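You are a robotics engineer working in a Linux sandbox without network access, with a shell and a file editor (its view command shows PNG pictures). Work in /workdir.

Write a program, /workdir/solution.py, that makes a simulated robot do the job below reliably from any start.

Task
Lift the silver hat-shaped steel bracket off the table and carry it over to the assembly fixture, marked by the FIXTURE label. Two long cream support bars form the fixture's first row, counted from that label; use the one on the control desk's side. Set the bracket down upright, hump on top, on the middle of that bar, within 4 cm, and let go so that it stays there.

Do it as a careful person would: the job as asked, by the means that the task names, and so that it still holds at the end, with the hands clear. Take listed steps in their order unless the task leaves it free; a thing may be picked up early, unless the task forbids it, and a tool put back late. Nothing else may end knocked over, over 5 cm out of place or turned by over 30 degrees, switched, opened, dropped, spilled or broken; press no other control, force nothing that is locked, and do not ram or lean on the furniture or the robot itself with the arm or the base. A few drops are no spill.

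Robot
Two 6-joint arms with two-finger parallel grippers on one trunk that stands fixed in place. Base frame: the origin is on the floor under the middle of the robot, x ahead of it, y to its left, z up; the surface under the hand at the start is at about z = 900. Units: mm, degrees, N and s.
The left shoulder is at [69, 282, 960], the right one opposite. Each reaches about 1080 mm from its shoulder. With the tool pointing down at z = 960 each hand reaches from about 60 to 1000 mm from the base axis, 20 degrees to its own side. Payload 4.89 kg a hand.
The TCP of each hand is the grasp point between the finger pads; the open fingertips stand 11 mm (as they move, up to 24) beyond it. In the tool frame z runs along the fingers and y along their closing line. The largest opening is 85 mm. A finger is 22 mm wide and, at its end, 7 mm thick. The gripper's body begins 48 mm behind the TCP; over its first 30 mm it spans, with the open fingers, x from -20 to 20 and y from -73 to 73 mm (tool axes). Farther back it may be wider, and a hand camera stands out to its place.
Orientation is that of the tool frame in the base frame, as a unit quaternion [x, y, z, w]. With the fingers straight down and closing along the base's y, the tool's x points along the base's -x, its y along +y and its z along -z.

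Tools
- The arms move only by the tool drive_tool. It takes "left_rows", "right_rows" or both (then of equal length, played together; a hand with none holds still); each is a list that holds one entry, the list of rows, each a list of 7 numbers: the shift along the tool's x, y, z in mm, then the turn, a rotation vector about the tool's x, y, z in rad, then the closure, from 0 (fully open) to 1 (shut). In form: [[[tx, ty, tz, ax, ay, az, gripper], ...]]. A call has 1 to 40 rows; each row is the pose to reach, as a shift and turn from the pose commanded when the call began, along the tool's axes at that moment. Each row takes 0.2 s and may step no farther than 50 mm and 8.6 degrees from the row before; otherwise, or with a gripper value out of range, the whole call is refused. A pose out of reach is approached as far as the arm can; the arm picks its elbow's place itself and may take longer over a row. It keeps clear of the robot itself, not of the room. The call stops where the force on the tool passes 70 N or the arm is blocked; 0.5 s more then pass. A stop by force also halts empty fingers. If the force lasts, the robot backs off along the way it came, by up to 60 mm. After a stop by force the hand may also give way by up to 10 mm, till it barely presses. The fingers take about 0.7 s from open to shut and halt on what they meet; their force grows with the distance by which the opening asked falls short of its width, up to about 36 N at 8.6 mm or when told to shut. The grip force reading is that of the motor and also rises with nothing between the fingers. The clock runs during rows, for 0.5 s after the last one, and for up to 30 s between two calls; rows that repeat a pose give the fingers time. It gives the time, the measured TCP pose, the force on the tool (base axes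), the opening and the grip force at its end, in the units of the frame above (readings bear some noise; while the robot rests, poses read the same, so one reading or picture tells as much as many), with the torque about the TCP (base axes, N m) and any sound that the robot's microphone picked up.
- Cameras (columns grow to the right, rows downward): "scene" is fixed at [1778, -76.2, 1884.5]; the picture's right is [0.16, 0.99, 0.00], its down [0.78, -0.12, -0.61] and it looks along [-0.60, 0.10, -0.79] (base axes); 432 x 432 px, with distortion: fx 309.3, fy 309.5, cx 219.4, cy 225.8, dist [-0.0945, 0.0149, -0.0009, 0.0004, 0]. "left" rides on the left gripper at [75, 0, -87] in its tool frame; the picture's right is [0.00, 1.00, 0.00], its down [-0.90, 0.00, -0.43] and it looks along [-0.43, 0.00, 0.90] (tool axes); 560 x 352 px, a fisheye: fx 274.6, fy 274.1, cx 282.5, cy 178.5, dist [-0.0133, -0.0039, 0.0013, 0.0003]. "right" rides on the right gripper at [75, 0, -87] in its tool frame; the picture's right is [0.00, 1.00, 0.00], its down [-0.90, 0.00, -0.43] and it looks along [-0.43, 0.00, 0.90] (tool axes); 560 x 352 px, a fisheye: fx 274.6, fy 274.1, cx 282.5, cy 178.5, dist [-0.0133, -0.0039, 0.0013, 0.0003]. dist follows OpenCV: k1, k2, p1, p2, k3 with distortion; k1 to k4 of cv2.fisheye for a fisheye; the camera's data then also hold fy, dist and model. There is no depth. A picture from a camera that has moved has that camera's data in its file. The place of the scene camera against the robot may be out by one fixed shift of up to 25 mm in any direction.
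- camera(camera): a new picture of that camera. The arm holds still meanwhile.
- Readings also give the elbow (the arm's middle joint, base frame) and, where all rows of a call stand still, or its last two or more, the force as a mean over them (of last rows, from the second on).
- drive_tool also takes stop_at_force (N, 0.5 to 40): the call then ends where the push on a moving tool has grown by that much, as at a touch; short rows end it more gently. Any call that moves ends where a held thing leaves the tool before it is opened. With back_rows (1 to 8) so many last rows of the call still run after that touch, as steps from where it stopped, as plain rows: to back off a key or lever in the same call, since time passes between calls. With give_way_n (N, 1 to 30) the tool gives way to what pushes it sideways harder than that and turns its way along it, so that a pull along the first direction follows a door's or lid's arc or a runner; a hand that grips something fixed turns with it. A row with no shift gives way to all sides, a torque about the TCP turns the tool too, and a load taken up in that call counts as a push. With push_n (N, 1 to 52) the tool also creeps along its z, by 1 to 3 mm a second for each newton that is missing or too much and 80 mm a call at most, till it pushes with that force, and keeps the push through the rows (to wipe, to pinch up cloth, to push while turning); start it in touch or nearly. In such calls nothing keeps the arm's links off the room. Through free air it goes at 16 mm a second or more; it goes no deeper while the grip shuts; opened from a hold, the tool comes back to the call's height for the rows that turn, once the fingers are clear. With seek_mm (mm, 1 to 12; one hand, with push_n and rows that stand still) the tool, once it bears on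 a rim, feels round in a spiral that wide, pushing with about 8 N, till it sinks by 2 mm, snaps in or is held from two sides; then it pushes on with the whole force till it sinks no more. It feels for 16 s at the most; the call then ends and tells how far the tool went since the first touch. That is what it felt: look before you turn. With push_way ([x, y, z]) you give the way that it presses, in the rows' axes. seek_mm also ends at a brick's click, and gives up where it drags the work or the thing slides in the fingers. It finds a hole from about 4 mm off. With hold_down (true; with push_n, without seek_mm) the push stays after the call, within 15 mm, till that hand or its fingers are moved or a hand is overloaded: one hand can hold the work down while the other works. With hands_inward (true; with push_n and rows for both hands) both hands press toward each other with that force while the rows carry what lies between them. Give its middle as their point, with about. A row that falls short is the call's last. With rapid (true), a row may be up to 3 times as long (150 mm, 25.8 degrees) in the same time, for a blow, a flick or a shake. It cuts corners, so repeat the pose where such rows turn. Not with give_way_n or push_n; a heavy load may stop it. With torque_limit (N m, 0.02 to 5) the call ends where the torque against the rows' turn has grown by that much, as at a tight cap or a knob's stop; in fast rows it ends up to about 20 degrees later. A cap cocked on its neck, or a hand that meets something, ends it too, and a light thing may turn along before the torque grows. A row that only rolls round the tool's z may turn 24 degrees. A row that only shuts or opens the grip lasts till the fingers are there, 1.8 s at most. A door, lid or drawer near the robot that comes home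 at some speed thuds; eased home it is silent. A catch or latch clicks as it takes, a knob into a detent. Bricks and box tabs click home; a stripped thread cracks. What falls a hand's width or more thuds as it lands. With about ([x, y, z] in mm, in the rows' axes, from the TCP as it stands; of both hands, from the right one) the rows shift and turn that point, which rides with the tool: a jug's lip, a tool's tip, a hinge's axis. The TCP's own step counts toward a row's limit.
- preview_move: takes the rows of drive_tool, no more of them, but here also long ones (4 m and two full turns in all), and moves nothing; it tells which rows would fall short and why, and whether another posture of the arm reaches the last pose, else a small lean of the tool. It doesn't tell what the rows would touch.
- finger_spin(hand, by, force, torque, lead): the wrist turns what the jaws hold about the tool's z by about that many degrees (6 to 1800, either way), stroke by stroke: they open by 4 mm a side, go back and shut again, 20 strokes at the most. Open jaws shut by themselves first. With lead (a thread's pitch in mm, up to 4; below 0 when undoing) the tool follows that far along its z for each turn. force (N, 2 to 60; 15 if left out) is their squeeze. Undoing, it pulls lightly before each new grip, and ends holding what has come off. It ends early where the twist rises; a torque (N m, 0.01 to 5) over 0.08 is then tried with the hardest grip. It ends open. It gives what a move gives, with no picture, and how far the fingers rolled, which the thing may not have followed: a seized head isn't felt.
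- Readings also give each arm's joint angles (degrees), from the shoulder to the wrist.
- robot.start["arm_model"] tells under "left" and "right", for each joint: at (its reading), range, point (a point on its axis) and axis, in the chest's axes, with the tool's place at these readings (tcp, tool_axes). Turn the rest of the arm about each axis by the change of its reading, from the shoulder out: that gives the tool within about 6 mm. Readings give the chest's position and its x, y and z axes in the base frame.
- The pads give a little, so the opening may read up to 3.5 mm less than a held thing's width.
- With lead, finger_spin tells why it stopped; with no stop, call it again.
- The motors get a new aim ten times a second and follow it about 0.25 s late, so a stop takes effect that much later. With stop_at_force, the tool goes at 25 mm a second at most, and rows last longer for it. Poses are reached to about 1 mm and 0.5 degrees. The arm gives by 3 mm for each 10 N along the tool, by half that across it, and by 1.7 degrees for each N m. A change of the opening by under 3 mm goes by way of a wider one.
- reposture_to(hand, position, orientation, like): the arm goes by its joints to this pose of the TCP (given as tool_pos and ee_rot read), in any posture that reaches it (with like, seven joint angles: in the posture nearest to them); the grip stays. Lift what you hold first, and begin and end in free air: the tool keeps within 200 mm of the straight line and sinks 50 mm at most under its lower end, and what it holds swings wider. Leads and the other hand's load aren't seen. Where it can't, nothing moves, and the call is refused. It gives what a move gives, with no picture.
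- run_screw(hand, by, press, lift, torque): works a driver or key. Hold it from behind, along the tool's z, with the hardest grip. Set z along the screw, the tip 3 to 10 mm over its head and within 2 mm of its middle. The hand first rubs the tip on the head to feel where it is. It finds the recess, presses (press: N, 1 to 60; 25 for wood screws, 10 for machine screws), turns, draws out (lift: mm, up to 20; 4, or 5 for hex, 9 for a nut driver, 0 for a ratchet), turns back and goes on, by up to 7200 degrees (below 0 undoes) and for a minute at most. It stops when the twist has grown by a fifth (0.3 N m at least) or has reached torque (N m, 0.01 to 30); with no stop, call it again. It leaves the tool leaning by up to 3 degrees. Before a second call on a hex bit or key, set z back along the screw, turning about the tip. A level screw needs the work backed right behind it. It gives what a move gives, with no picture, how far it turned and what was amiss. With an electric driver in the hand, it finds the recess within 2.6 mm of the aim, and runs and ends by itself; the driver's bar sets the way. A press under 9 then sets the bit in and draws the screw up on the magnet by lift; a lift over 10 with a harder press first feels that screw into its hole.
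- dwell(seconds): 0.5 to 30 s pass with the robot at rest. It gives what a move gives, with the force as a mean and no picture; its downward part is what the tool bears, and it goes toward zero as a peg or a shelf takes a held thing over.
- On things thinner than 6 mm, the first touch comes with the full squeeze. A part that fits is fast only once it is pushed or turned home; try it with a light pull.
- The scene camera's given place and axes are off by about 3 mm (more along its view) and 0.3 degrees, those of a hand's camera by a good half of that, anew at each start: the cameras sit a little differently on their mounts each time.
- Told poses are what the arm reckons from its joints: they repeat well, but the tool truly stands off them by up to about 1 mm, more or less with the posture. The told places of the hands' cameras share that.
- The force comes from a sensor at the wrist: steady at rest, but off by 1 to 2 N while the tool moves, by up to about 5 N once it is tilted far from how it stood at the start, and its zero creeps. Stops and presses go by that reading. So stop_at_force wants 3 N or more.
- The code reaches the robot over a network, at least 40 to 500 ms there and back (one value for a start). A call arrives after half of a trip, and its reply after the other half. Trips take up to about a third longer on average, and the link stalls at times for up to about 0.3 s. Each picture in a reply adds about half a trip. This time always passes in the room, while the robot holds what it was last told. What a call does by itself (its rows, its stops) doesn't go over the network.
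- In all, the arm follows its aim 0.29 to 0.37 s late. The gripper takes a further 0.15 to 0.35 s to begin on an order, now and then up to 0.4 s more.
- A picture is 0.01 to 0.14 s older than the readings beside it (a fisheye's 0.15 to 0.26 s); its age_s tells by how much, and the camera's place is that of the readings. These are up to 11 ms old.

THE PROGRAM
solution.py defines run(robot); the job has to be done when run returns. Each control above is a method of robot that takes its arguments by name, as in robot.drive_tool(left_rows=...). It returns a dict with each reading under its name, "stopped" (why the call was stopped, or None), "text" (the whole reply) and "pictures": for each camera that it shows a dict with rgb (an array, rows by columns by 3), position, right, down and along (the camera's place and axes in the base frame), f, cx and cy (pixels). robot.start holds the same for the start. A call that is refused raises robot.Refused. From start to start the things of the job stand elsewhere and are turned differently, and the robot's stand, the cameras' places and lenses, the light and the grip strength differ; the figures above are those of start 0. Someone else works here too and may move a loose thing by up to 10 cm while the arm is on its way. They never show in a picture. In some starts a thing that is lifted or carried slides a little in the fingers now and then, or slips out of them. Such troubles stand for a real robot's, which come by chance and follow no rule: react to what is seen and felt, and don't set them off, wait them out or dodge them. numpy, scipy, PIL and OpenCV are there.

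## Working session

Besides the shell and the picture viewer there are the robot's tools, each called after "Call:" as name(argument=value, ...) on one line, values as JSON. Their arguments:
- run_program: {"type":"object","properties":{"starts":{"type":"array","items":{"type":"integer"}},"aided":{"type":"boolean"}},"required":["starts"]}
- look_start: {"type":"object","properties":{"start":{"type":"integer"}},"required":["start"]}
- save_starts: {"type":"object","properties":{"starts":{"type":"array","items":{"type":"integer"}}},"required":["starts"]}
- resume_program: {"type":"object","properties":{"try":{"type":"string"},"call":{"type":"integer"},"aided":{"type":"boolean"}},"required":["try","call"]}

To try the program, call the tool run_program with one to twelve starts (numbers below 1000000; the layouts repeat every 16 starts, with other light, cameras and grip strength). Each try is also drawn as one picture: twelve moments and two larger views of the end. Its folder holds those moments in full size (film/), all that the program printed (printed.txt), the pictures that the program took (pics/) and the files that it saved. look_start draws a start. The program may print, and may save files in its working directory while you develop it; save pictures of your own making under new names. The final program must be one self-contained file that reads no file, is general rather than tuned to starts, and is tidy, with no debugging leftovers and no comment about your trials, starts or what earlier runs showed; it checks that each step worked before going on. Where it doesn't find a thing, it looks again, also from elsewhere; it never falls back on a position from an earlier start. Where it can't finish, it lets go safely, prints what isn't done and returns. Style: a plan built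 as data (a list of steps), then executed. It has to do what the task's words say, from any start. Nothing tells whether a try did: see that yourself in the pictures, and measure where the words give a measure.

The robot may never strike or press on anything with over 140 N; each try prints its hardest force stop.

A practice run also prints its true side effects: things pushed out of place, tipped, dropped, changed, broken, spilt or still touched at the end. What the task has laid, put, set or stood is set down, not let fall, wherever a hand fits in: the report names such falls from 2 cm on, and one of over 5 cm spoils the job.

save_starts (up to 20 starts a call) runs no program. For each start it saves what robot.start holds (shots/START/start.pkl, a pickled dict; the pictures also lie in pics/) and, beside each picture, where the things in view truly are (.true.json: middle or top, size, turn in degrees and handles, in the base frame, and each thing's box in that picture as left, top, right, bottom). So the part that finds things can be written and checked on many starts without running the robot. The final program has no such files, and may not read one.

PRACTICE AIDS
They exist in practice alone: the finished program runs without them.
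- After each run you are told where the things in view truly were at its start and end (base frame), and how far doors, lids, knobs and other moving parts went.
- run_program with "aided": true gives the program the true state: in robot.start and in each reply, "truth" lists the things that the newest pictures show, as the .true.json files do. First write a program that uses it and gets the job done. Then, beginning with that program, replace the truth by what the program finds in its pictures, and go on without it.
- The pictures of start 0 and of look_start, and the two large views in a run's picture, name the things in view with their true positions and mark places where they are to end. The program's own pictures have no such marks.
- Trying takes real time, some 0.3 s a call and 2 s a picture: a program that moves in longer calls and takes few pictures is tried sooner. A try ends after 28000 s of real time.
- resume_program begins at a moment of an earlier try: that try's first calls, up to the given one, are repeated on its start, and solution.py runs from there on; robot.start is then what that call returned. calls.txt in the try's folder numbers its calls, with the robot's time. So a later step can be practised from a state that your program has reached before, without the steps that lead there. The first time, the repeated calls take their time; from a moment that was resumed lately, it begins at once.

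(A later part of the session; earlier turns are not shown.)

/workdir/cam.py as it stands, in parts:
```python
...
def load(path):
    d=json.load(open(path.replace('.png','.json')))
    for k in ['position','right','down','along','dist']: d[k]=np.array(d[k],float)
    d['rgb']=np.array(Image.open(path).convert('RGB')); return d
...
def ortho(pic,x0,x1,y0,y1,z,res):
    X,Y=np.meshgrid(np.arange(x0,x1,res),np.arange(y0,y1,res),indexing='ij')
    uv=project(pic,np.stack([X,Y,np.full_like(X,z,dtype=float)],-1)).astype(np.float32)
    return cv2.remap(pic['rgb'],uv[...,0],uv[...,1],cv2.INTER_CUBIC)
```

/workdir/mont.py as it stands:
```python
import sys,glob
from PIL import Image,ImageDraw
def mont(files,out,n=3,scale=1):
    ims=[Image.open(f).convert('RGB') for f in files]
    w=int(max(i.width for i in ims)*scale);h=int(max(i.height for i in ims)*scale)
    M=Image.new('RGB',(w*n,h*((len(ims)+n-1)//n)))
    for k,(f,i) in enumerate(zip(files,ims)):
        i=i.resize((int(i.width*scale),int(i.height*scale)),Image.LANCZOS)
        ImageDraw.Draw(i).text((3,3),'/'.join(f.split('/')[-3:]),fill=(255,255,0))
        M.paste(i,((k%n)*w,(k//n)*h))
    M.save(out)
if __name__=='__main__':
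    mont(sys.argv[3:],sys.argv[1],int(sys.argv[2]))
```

```bash
cd /workdir; cut -c1-330 runs/003_start3/printed.txt | head -12; python3 - <<'E'
import pickle
for s in range(16):
    d=pickle.load(open(f'shots/{s}/start.pkl','rb')); print(s,d['left_joint angles'],d['right_joint angles'])
E
P=runs/003_start3/pics; python3 mont.py a.png 3 $(ls $P/*.png | sed -n 4,12p); P=runs/003_start0/pics;  python3 mont.py b.png 3 $(ls $P/*.png | sed -n '4,5p;8,30p')
```

```text
1.6 both [559.3, 220.0, 1240.0] [559.9, -159.8, 1240.3] None
5.7 both [301.1, 220.0, 1218.4] [300.8, -200.4, 1217.9] None
9.1 left [ 330  480 1240] -> [316.6, 371.5, 1231.7] stopped in row 6 (left hand): the arm was blocked (upper arm on something outside); the commanded pose is now the measured one gap 85.3 0.1 [0.2, -0.1, 0.1] B [303.0, -37.0, 911.0] -115.0 0 []
14.0 right [ 630.  -56. 1165.] -> [361.7, -174.4, 1207.9] stopped in row 4 (left hand): the arm was blocked (upper arm on something outside); the commanded pose is now the measured one gap 85.3 0.0 [0.6, -1.5, -0.6] B [303.0, -37.0, 911.0] -115.0 0 []
17.4 right [ 630. -146. 1165.] -> [622.9, -148.5, 1165.5] stopped in row 7 (left hand): the arm was blocked (upper arm on something outside); the commanded pose is now the measured one gap 85.3 0.1 [0.3, -0.5, 0.0] B [303.0, -37.0, 911.0] -115.0 0 []
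19.4 right [ 303.  -37. 1130.] -> [621.2, -147.3, 1165.7] stopped in row 2 (left hand): the arm was blocked (upper arm on something outside); the commanded pose is now the measured one gap 85.3 0.0 [-0.3, -0.4, -0.1] B [303.0, -37.0, 911.0] -115.0 0 []
21.5 right [ 303.  -37. 1020.] -> [620.8, -147.6, 1164.7] stopped in row 2 (left hand): the arm was blocked (upper arm on something outside); the commanded pose is now the measured one gap 66.3 0.1 [-0.3, -0.5, 0.2] B [303.0, -37.0, 911.0] -115.0 0 []
23.5 right [303. -37. 960.] -> [617.5, -146.9, 1162.6] stopped in row 2 (left hand): the arm was blocked (upper arm on something outside); the commanded pose is now the measured one gap 66.3 0.2 [-0.3, -0.9, 0.2] B [303.0, -37.0, 911.0] -115.0 0 []
41.6 right [303. -37. 926.] -> [304.8, -35.4, 927.0] None gap 68.9 1.6 [-0.4, 1.6, 4.9] B [302.0, -39.0, 911.0] -113.0 0 []
44.1 right [303. -37. 926.] -> [303.2, -37.6, 927.3] None gap 28.9 25.2 [-0.6, -2.2, 8.1] B [290.0, -35.0, 911.0] -115.0 0 []
47.7 right [ 303.  -37. 1115.] -> [303.9, -36.1, 1111.7] None gap 28.9 24.8 [-0.2, -0.4, -0.8] B [289.0, -35.0, 911.0] -115.0 0 []
clock: 47.7
0 [-3.6, -10.3, 0.0, 83.4, 73.2, 90.0, -3.5] [20.6, -2.1, 0.0, 86.2, 84.1, 90.1, 20.7]
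1 [-2.0, -10.7, 0.0, 92.2, 81.6, 90.0, -2.0] [29.8, -4.7, 0.0, 79.8, 75.2, 90.0, 29.8]
2 [27.3, -7.3, 0.0, 80.5, 73.2, 90.0, 27.3] [-8.7, 0.7, 0.0, 81.9, 82.7, 90.2, -8.8]
3 [12.6, 3.3, 0.0, 79.6, 82.9, 90.0, 12.7] [14.0, -8.0, 0.0, 83.5, 75.5, 90.0, 14.0]
4 [20.8, -0.7, 0.0, 77.8, 77.0, 90.0, 20.8] [6.9, -2.5, 0.0, 85.6, 83.1, 90.0, 6.9]
5 [16.7, -5.5, 0.0, 83.4, 77.9, 90.0, 16.8] [6.7, -3.0, 0.0, 90.9, 87.8, 90.0, 6.7]
6 [2.8, 1.2, 0.0, 80.7, 81.9, 90.0, 2.8] [17.4, -4.3, 0.0, 79.8, 75.5, 90.0, 17.4]
7 [5.6, -4.1, 0.0, 91.1, 87.0, 90.0, 5.6] [1.5, 6.8, 0.0, 80.4, 87.4, 89.9, 1.5]
8 [29.8, -5.4, 0.0, 84.2, 78.9, 90.0, 29.8] [-14.5, -2.8, 0.0, 84.2, 81.5, 90.1, -14.5]
9 [19.2, -3.5, 0.0, 86.1, 82.6, 90.0, 19.2] [11.8, -9.6, 0.0, 81.9, 72.3, 89.9, 11.8]
10 [14.6, -7.1, 0.0, 81.3, 74.2, 90.0, 14.4] [6.1, -3.6, 0.0, 89.5, 85.9, 90.0, 6.1]
11 [20.7, -2.0, 0.0, 86.7, 84.7, 90.0, 20.7] [0.3, 5.0, 0.0, 81.2, 86.2, 90.0, 0.4]
12 [1.1, -7.1, 0.0, 84.3, 77.2, 90.0, 1.1] [7.8, -1.9, 0.0, 87.5, 85.7, 90.0, 7.8]
13 [2.9, 2.3, 0.0, 82.1, 84.5, 90.0, 2.9] [5.2, -4.4, 0.0, 90.7, 86.3, 90.0, 5.3]
14 [0.8, -1.4, 0.0, 85.7, 84.4, 90.0, 0.8] [12.7, 3.2, 0.0, 80.7, 83.9, 90.0, 12.7]
15 [19.3, -2.9, 0.0, 82.4, 79.4, 90.0, 19.3] [3.0, -6.5, 0.0, 91.8, 85.3, 90.0, 3.0]
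```

View /workdir/runs/003_start3/film.png

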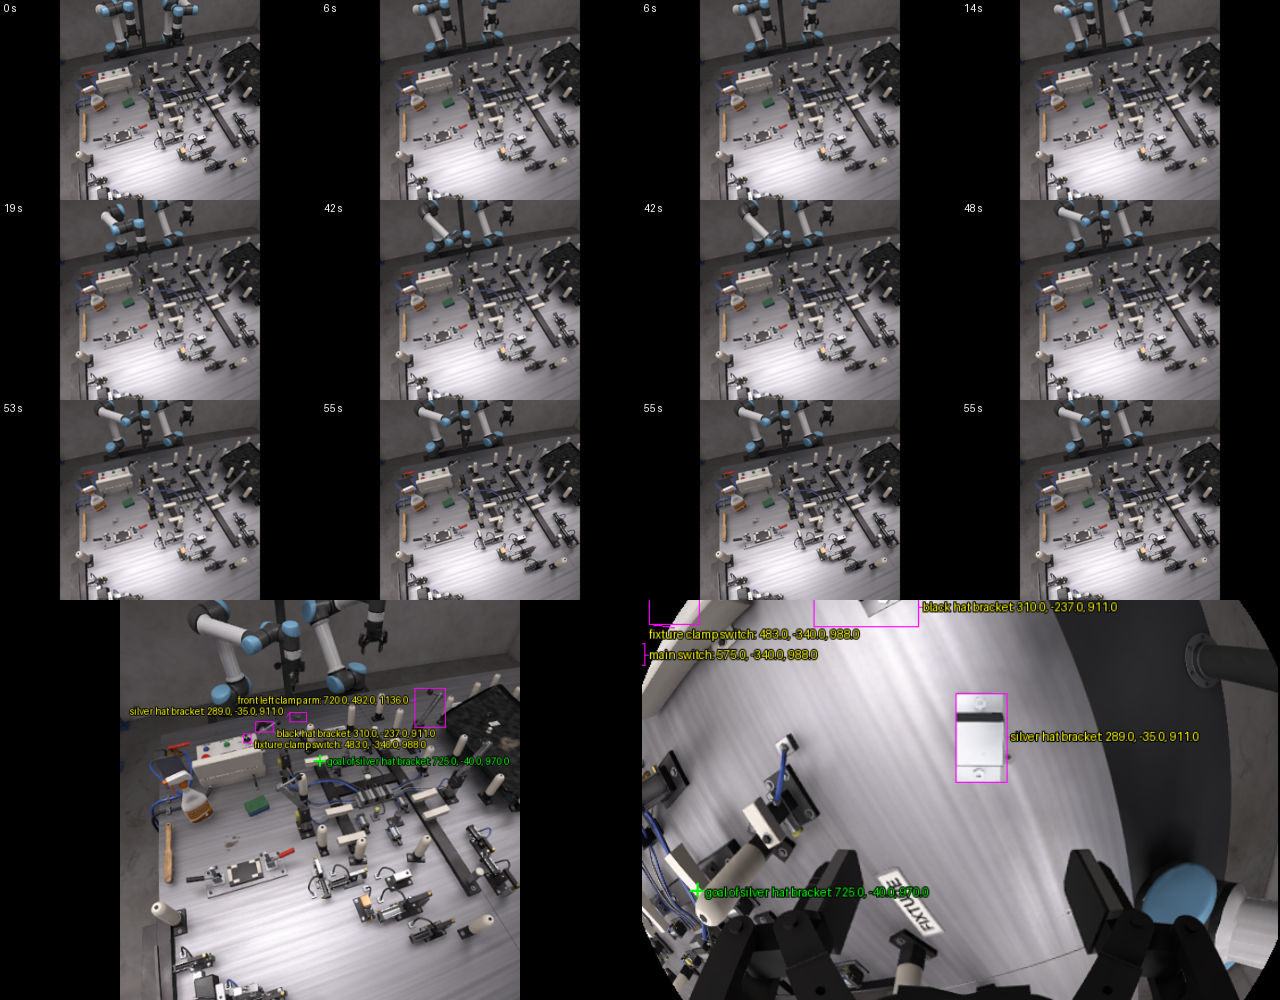

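View /workdir/b.png

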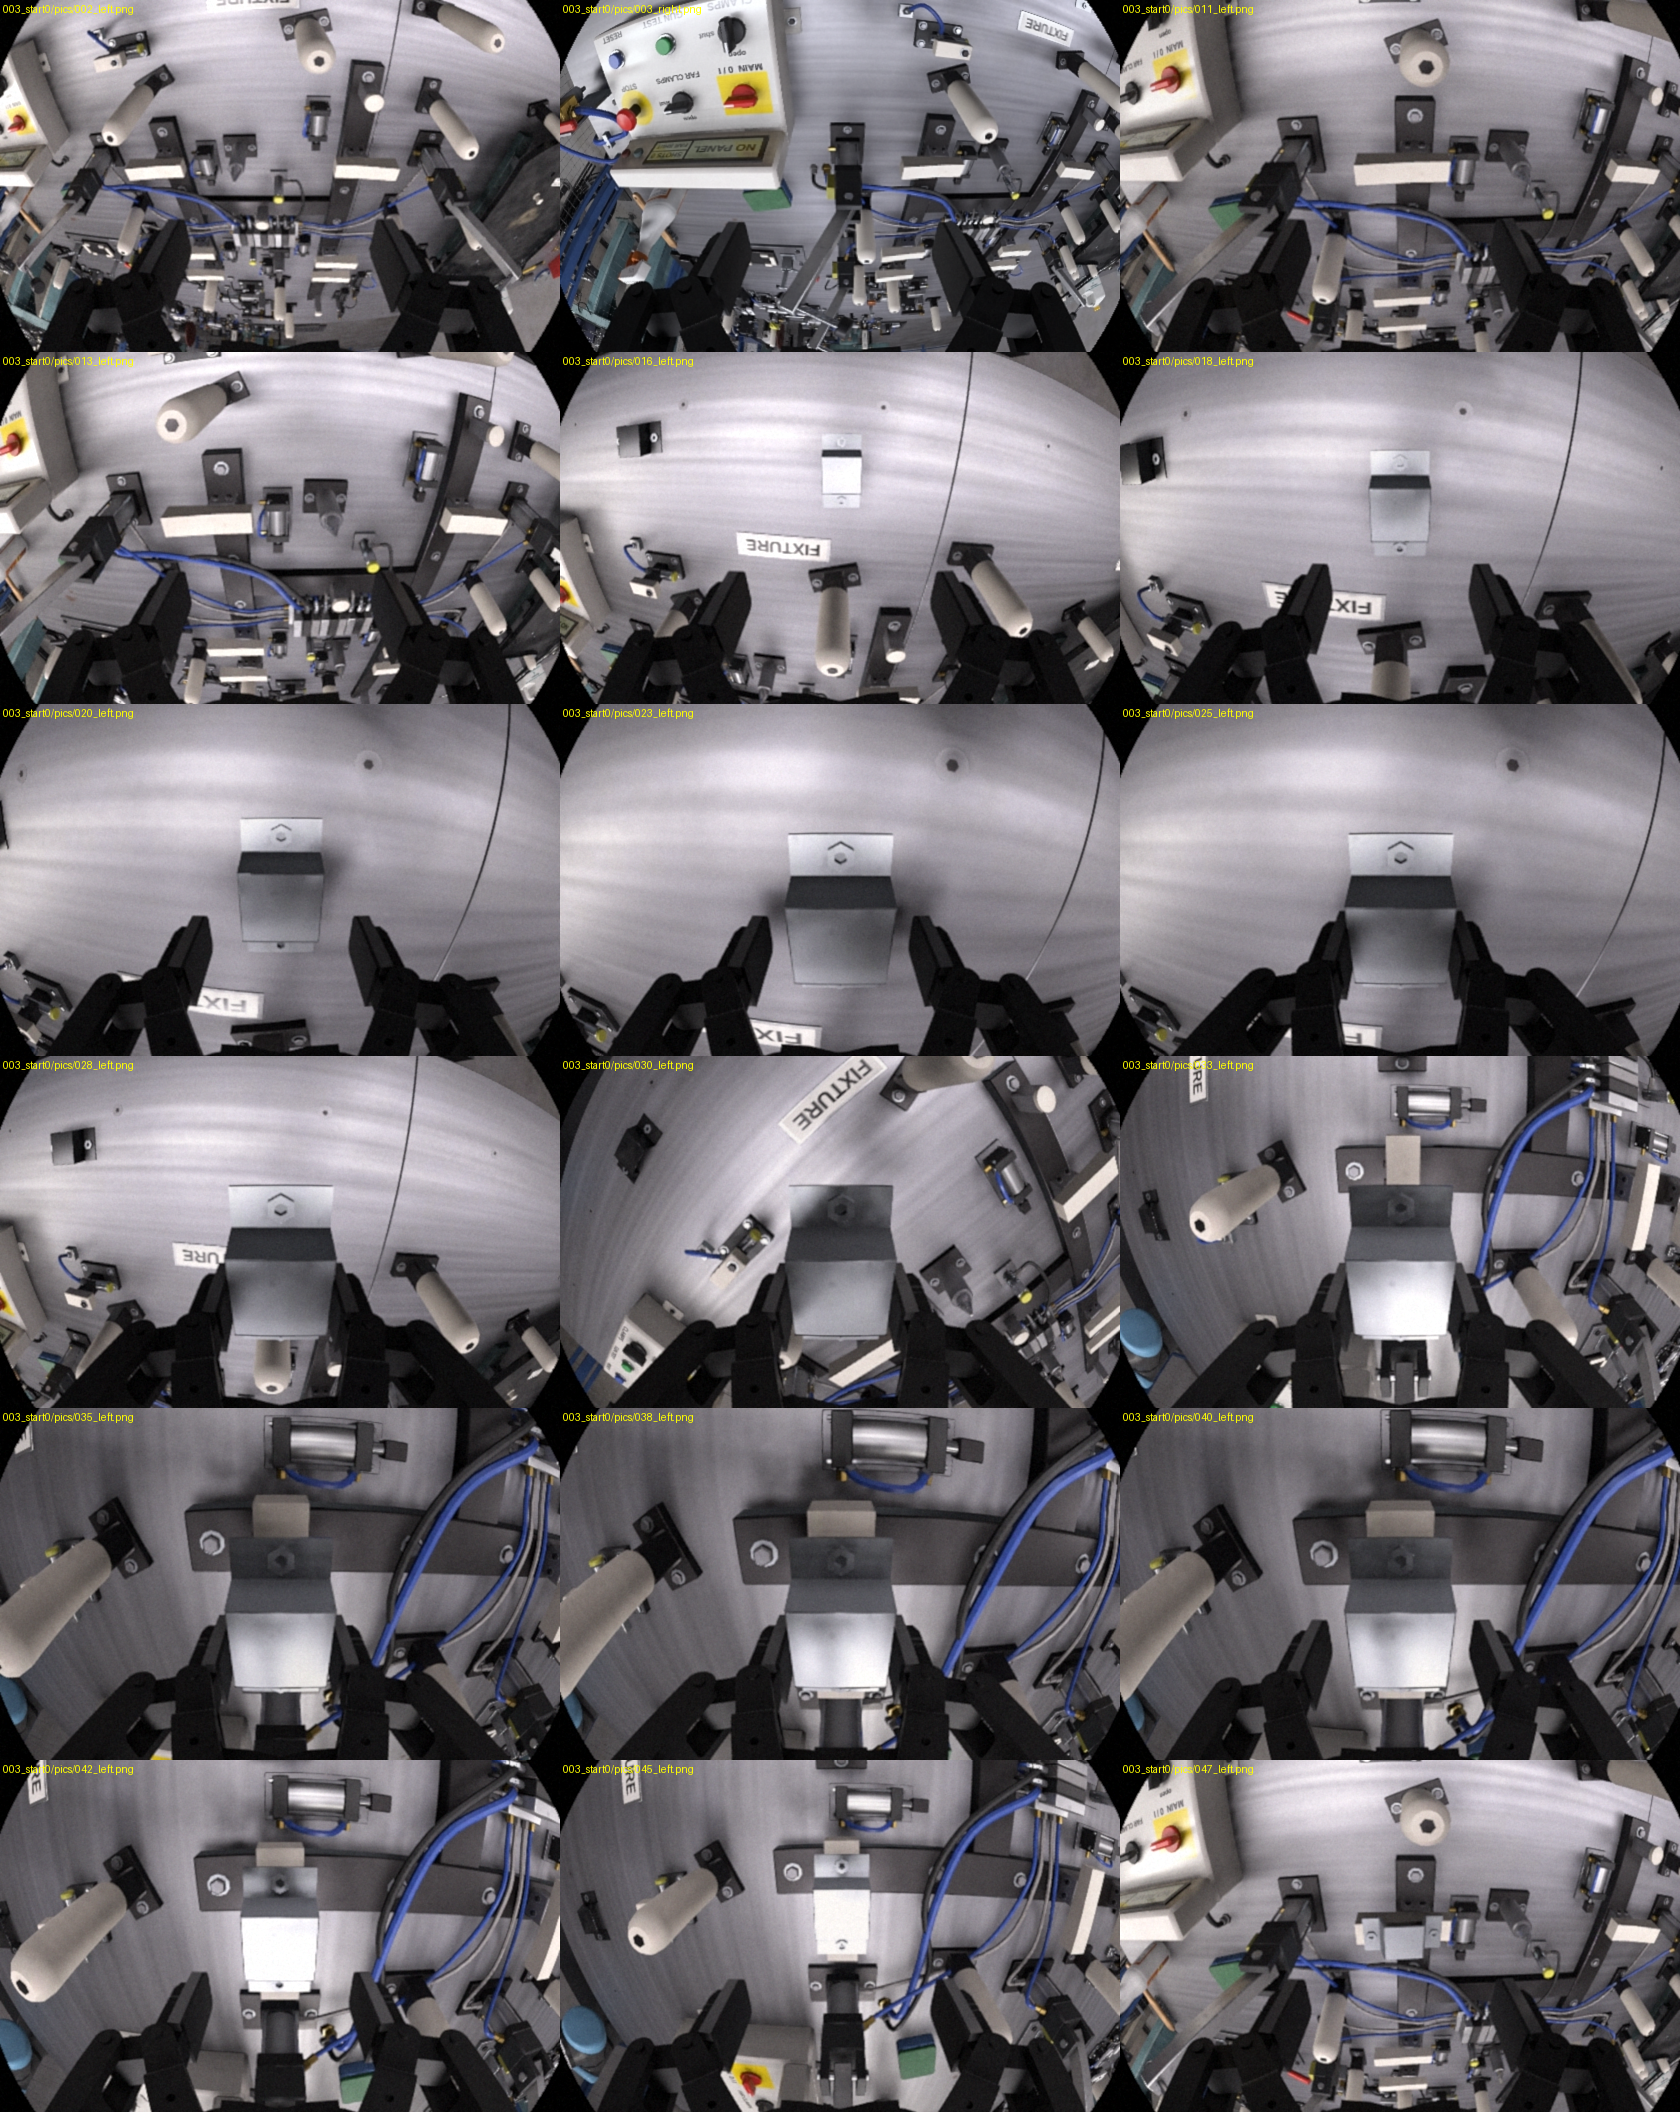

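```bash
cd /workdir; python3 - <<'E'
from cam import *
import pickle
bar=np.array([770,-6.])
def grid(o,x0,x1,y0,y1,res):
    o=o.copy()
    for x in range(int(np.ceil(x0/50))*50,x1,50):
        r=int((x-x0)/res); cv2.line(o,(0,r),(o.shape[1],r),(255,0,0),1); cv2.putText(o,str(x),(2,r-2),0,.4,(255,255,0))
    for y in range(int(np.ceil(y0/50))*50,y1,50):
        c=int((y-y0)/res); cv2.line(o,(c,0),(c,o.shape[0]),(255,0,0),1); cv2.putText(o,str(y),(c+2,12),0,.4,(255,255,0))
    return o
ims=[]
for f in ['002_start0/pics/007_right','002_start0/pics/041_right','002_start0/pics/003_left','002_start0/pics/066_left']:
    p=load('runs/'+f+'.png')
    o=ortho(p,bar[0]-620,bar[0]+130,bar[1]-500,bar[1]+500,900,1.1)
    ims.append(grid(o,-620,130,-500,500,1.1))
Image.fromarray(np.vstack([np.hstack(ims[:2]),np.hstack(ims[2:])])).save('a.png')
E
```

```text
(no output)
```

View /workdir/a.png

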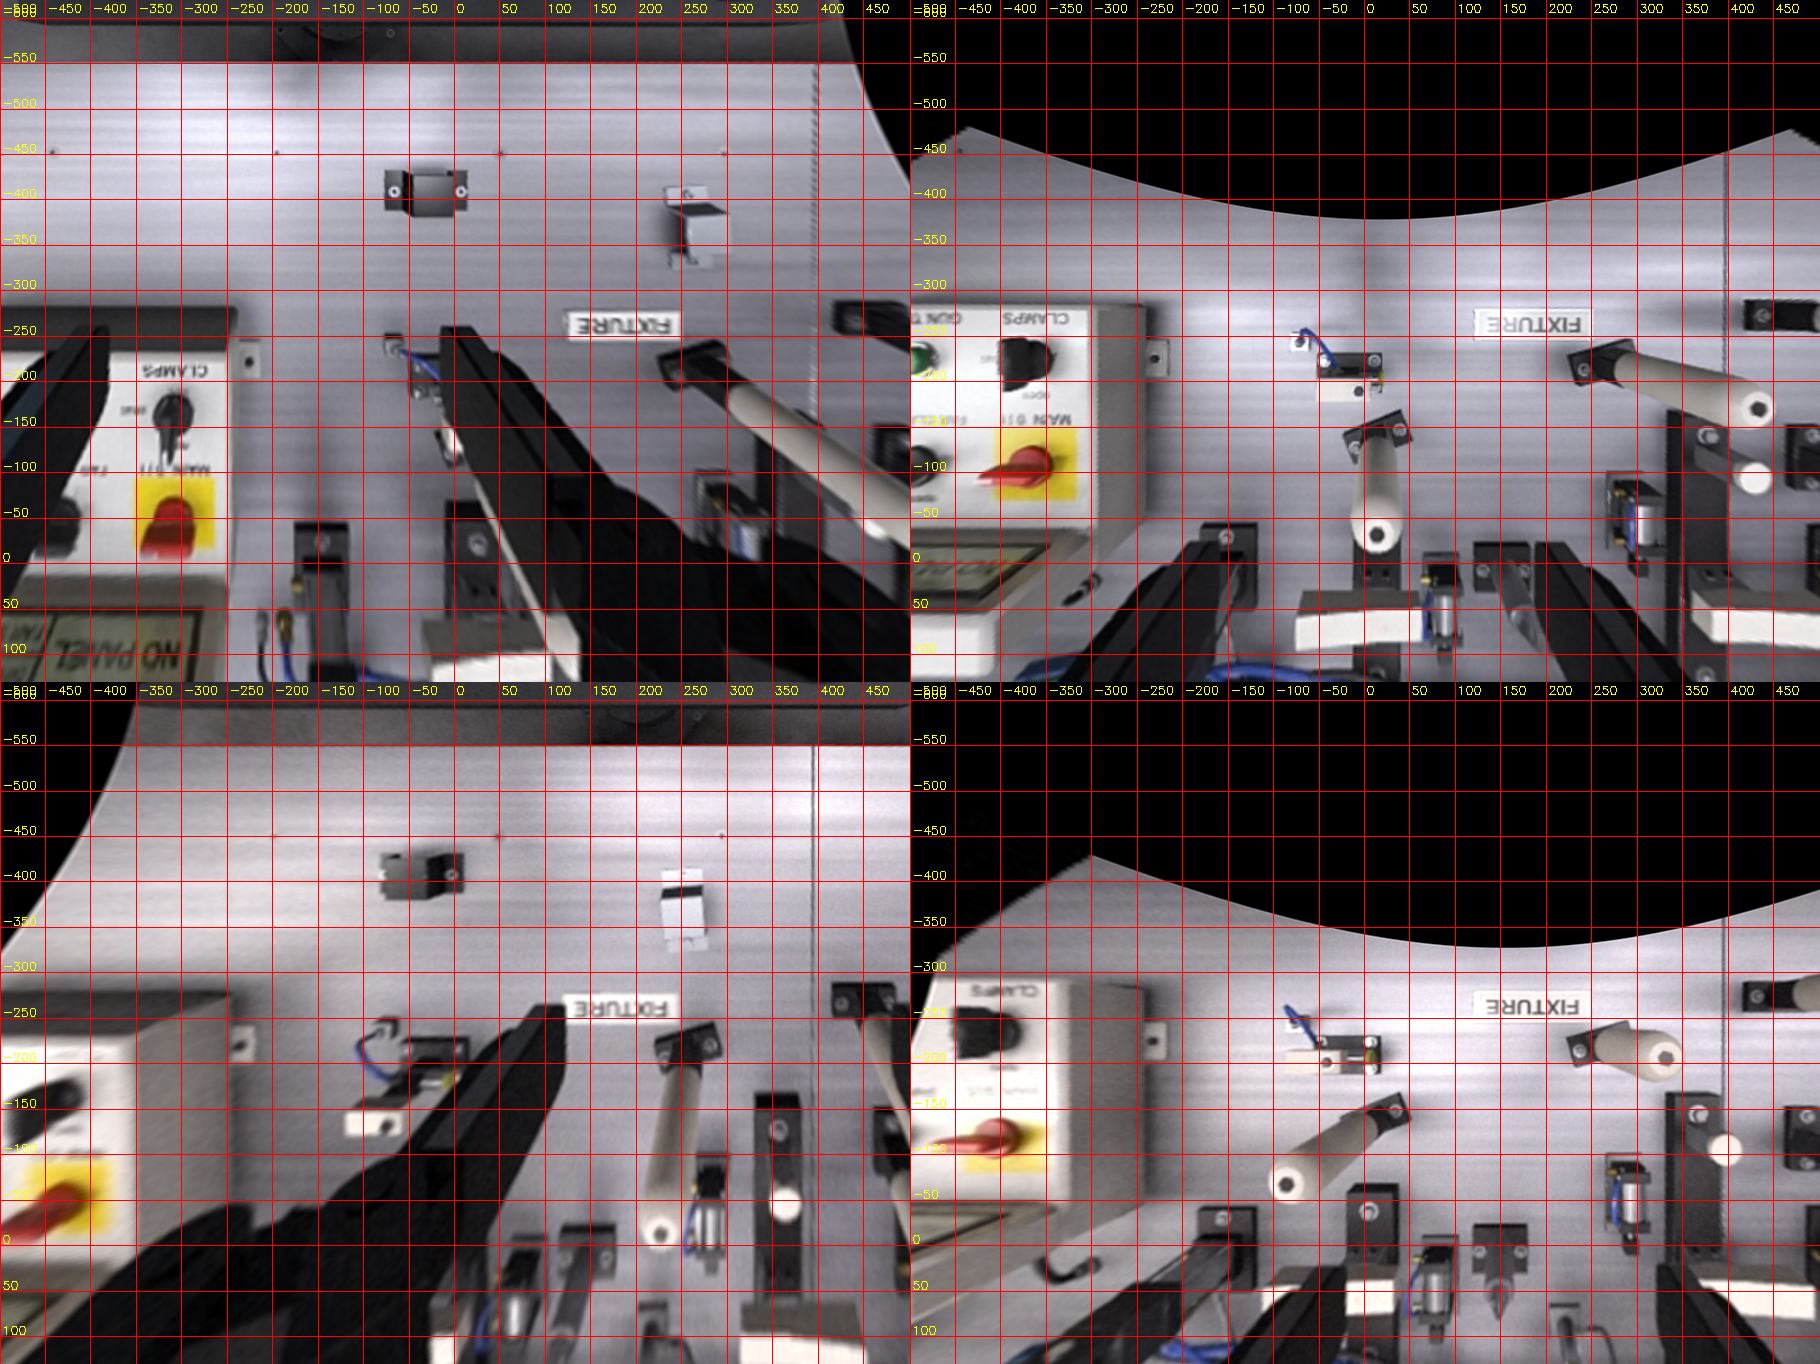

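```bash
cd /workdir; cat > solution.py <<'E'
import numpy as np, pickle, time
from scipy.spatial.transform import Rotation as Rot
DOWN=np.diag([-1.,1,-1])
def ori(yaw,lean=0,roll=0): return Rot.from_euler('x',roll,degrees=True).as_matrix()@Rot.from_euler('z',yaw,degrees=True).as_matrix()@Rot.from_euler('y',-lean,degrees=True).as_matrix()@DOWN
class Lost(Exception): pass
def run(robot):
    st=dict(robot.start); log=[]; T={}; full=open('full.txt','w')
    def upd(r):
        st.update(r)
        for t in r.get('truth',[]): T[t['name']]=t
        return r
    upd(robot.start)
    def rows(h,p,R,g,n=None,step=40):
        p0=np.array(st[h+'_tool_pos']);R0=Rot.from_quat(st[h+'_ee_rot']).as_matrix()
        d=R0.T@(np.array(p)-p0); w=Rot.from_matrix(R0.T@R).as_rotvec()
        m=int(max(1,np.ceil(np.linalg.norm(d)/step),np.ceil(np.degrees(np.linalg.norm(w))/8)))
        n=n or m
        return [[*(d*(i/n)),*(w*(i/n)),g] for i in range(1,n+1)],m
    def go(h,p,R,g=0,step=40,hold=0,**k):
        rr=rows(h,p,R,g,step=step)[0]; rr=rr+[rr[-1]]*hold
        r=upd(robot.drive_tool(**{h+'_rows':[rr]},**k))
        b=T.get('silver hat bracket',dict(centre=0,yaw=0,tilt=0))
        print(r['clock'],h,np.round(p).astype(int),'->',r[h+'_tool_pos'],r['stopped'],'gap',r[h+'_finger_gap'],r[h+'_grasp_force'],r[h+'_wrist_force'],'B',b['centre'],b['yaw'],b['tilt'],r.get('heard'),r[h+'_joint angles'],file=full)
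        if r['stopped'] and 'blocked' in r['stopped']: print(r['text']); raise StopIteration
        if not k and not r['stopped'] and np.linalg.norm(np.array(p)-r[h+'_tool_pos'])>5: print('SHORT',p,r[h+'_tool_pos'])
        return r
    def both(pl,Rl,pr,Rr):
        n=max(rows('left',pl,Rl,0)[1],rows('right',pr,Rr,0)[1])
        r=upd(robot.drive_tool(left_rows=[rows('left',pl,Rl,0,n)[0]],right_rows=[rows('right',pr,Rr,0,n)[0]]))
    def pic(h,tag):
        r=upd(robot.camera(camera=h)); log.append((tag,h,r['pictures'][h],{k:v for k,v in r.items() if k!='pictures'},dict(T)))
    def br():
        b=T['silver hat bracket']; y=(b['yaw']+90)%180-90
        return np.array(b['centre'][:2]),y
    try:
        both([560,220,1240],ori(0,20),[560,-160,1240],ori(0,20)); pic('left','fix'); pic('right','fix')
        both([300,220,1220],ori(0),[300,-200,1220],ori(0)); pic('left','survey'); pic('right','survey')
        F=np.array(T['assembly fixture']['top']); bar=F+[-300,-186,5]
        c,y=br()
        dl,dr=np.hypot(*(bar[:2]+[0,21]-[60,420])),np.hypot(*(bar[:2]+[0,21]-[60,-420]))
        h='left' if dr>850 or (dl<850 and c[1]>0) else 'right'
        o='right' if h=='left' else 'left'; s=1 if h=='left' else -1
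        go(o,[400,-s*300,1450],ori(0))
        go(h,bar+[-90,0,190],ori(0,10)); pic(h,'bar')
        go(h,bar+[-90,90*s,190],ori(0,10)); pic(h,'bar')
        for attempt in range(3):
          try:
            c,y=br(); go(h,[*c,1130],ori(y)); pic(h,'high')
            for _ in range(4):
                c,y=br(); go(h,[*c,1020],ori(y),.22); pic(h,'mid')
                if np.linalg.norm(br()[0]-c)>3: print('moved mid',c,y,br()); continue
                go(h,[*c,960],ori(y),.22); pic(h,'low')
                if np.linalg.norm(br()[0]-c)>3: print('moved low',c,y,br()); go(h,[*c,1020],ori(y),.22); continue
                r=go(h,[*c,926],ori(y),.22,stop_at_force=8); pic(h,'at')
                if r['stopped']: print('TOUCH',r[h+'_tool_pos']); raise StopIteration
                if np.linalg.norm(br()[0]-c)>3: print('moved at',c,y,br()); go(h,[*c,1020],ori(y),.22); continue
                break
            go(h,[*c,926],ori(y),1,hold=3); pic(h,'grip')
            def carry(p,R,**k):
                r=go(h,p,R,1,**k); pic(h,'held')
                b=T['silver hat bracket']
                rel=Rot.from_quat(st[h+'_ee_rot']).as_matrix().T@(np.array(b['centre'])-st[h+'_tool_pos'])
                if r[h+'_finger_gap']<35:
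                    robot.dwell(seconds=1); pic(h,'lost'); b=T['silver hat bracket']; print('LOST from',c,y,'hand',np.round(st[h+'_tool_pos']),'at',b['centre'],b['yaw'],b['tilt'],'rel bar',np.array(b['centre'])-bar)
                    go(h,[*st[h+'_tool_pos'][:2],1110],R,0,hold=3); pic(h,'lost')
                    if b['tilt']>3 or b['centre'][0]-bar[0]>-100: raise StopIteration
                    raise Lost
                if np.linalg.norm(rel-[0,0,15.5])>2.5: print('slid',np.round(rel,1),b['tilt'],b['yaw'])
            carry([*c,1040],ori(y))
            carry([min(c[0]+60,bar[0]-300),bar[1]+135,1040],ori(-90 if y<0 else 0))
            carry([bar[0]-130,bar[1]+135,1040],ori(-90))
            Rp=ori(-90,0,-5); n=-Rp[:,2]
            carry(bar+n*60,Rp)
            carry(bar+n*42,Rp)
            go(h,bar+n*10,Rp,1,stop_at_force=4,step=3); pic(h,'down')
            p=np.array(st[h+'_tool_pos'])
            go(h,p,Rp,.22,hold=3); pic(h,'open')
            go(h,p+n*45,Rp,.22); pic(h,'placed')
            go(h,p+[-40,0,90],Rp,0); pic(h,'placed')
            go(h,bar+[-90,0,190],ori(0,10)); pic(h,'placed')
            b=T['silver hat bracket']; print('END',h,np.array(b['centre'])-bar,b['yaw'],b['tilt'])
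            break
          except Lost: pass
    except StopIteration: pass
    pickle.dump(log,open('log.pkl','wb')); full.close()
E
```

```text
(no output)
```

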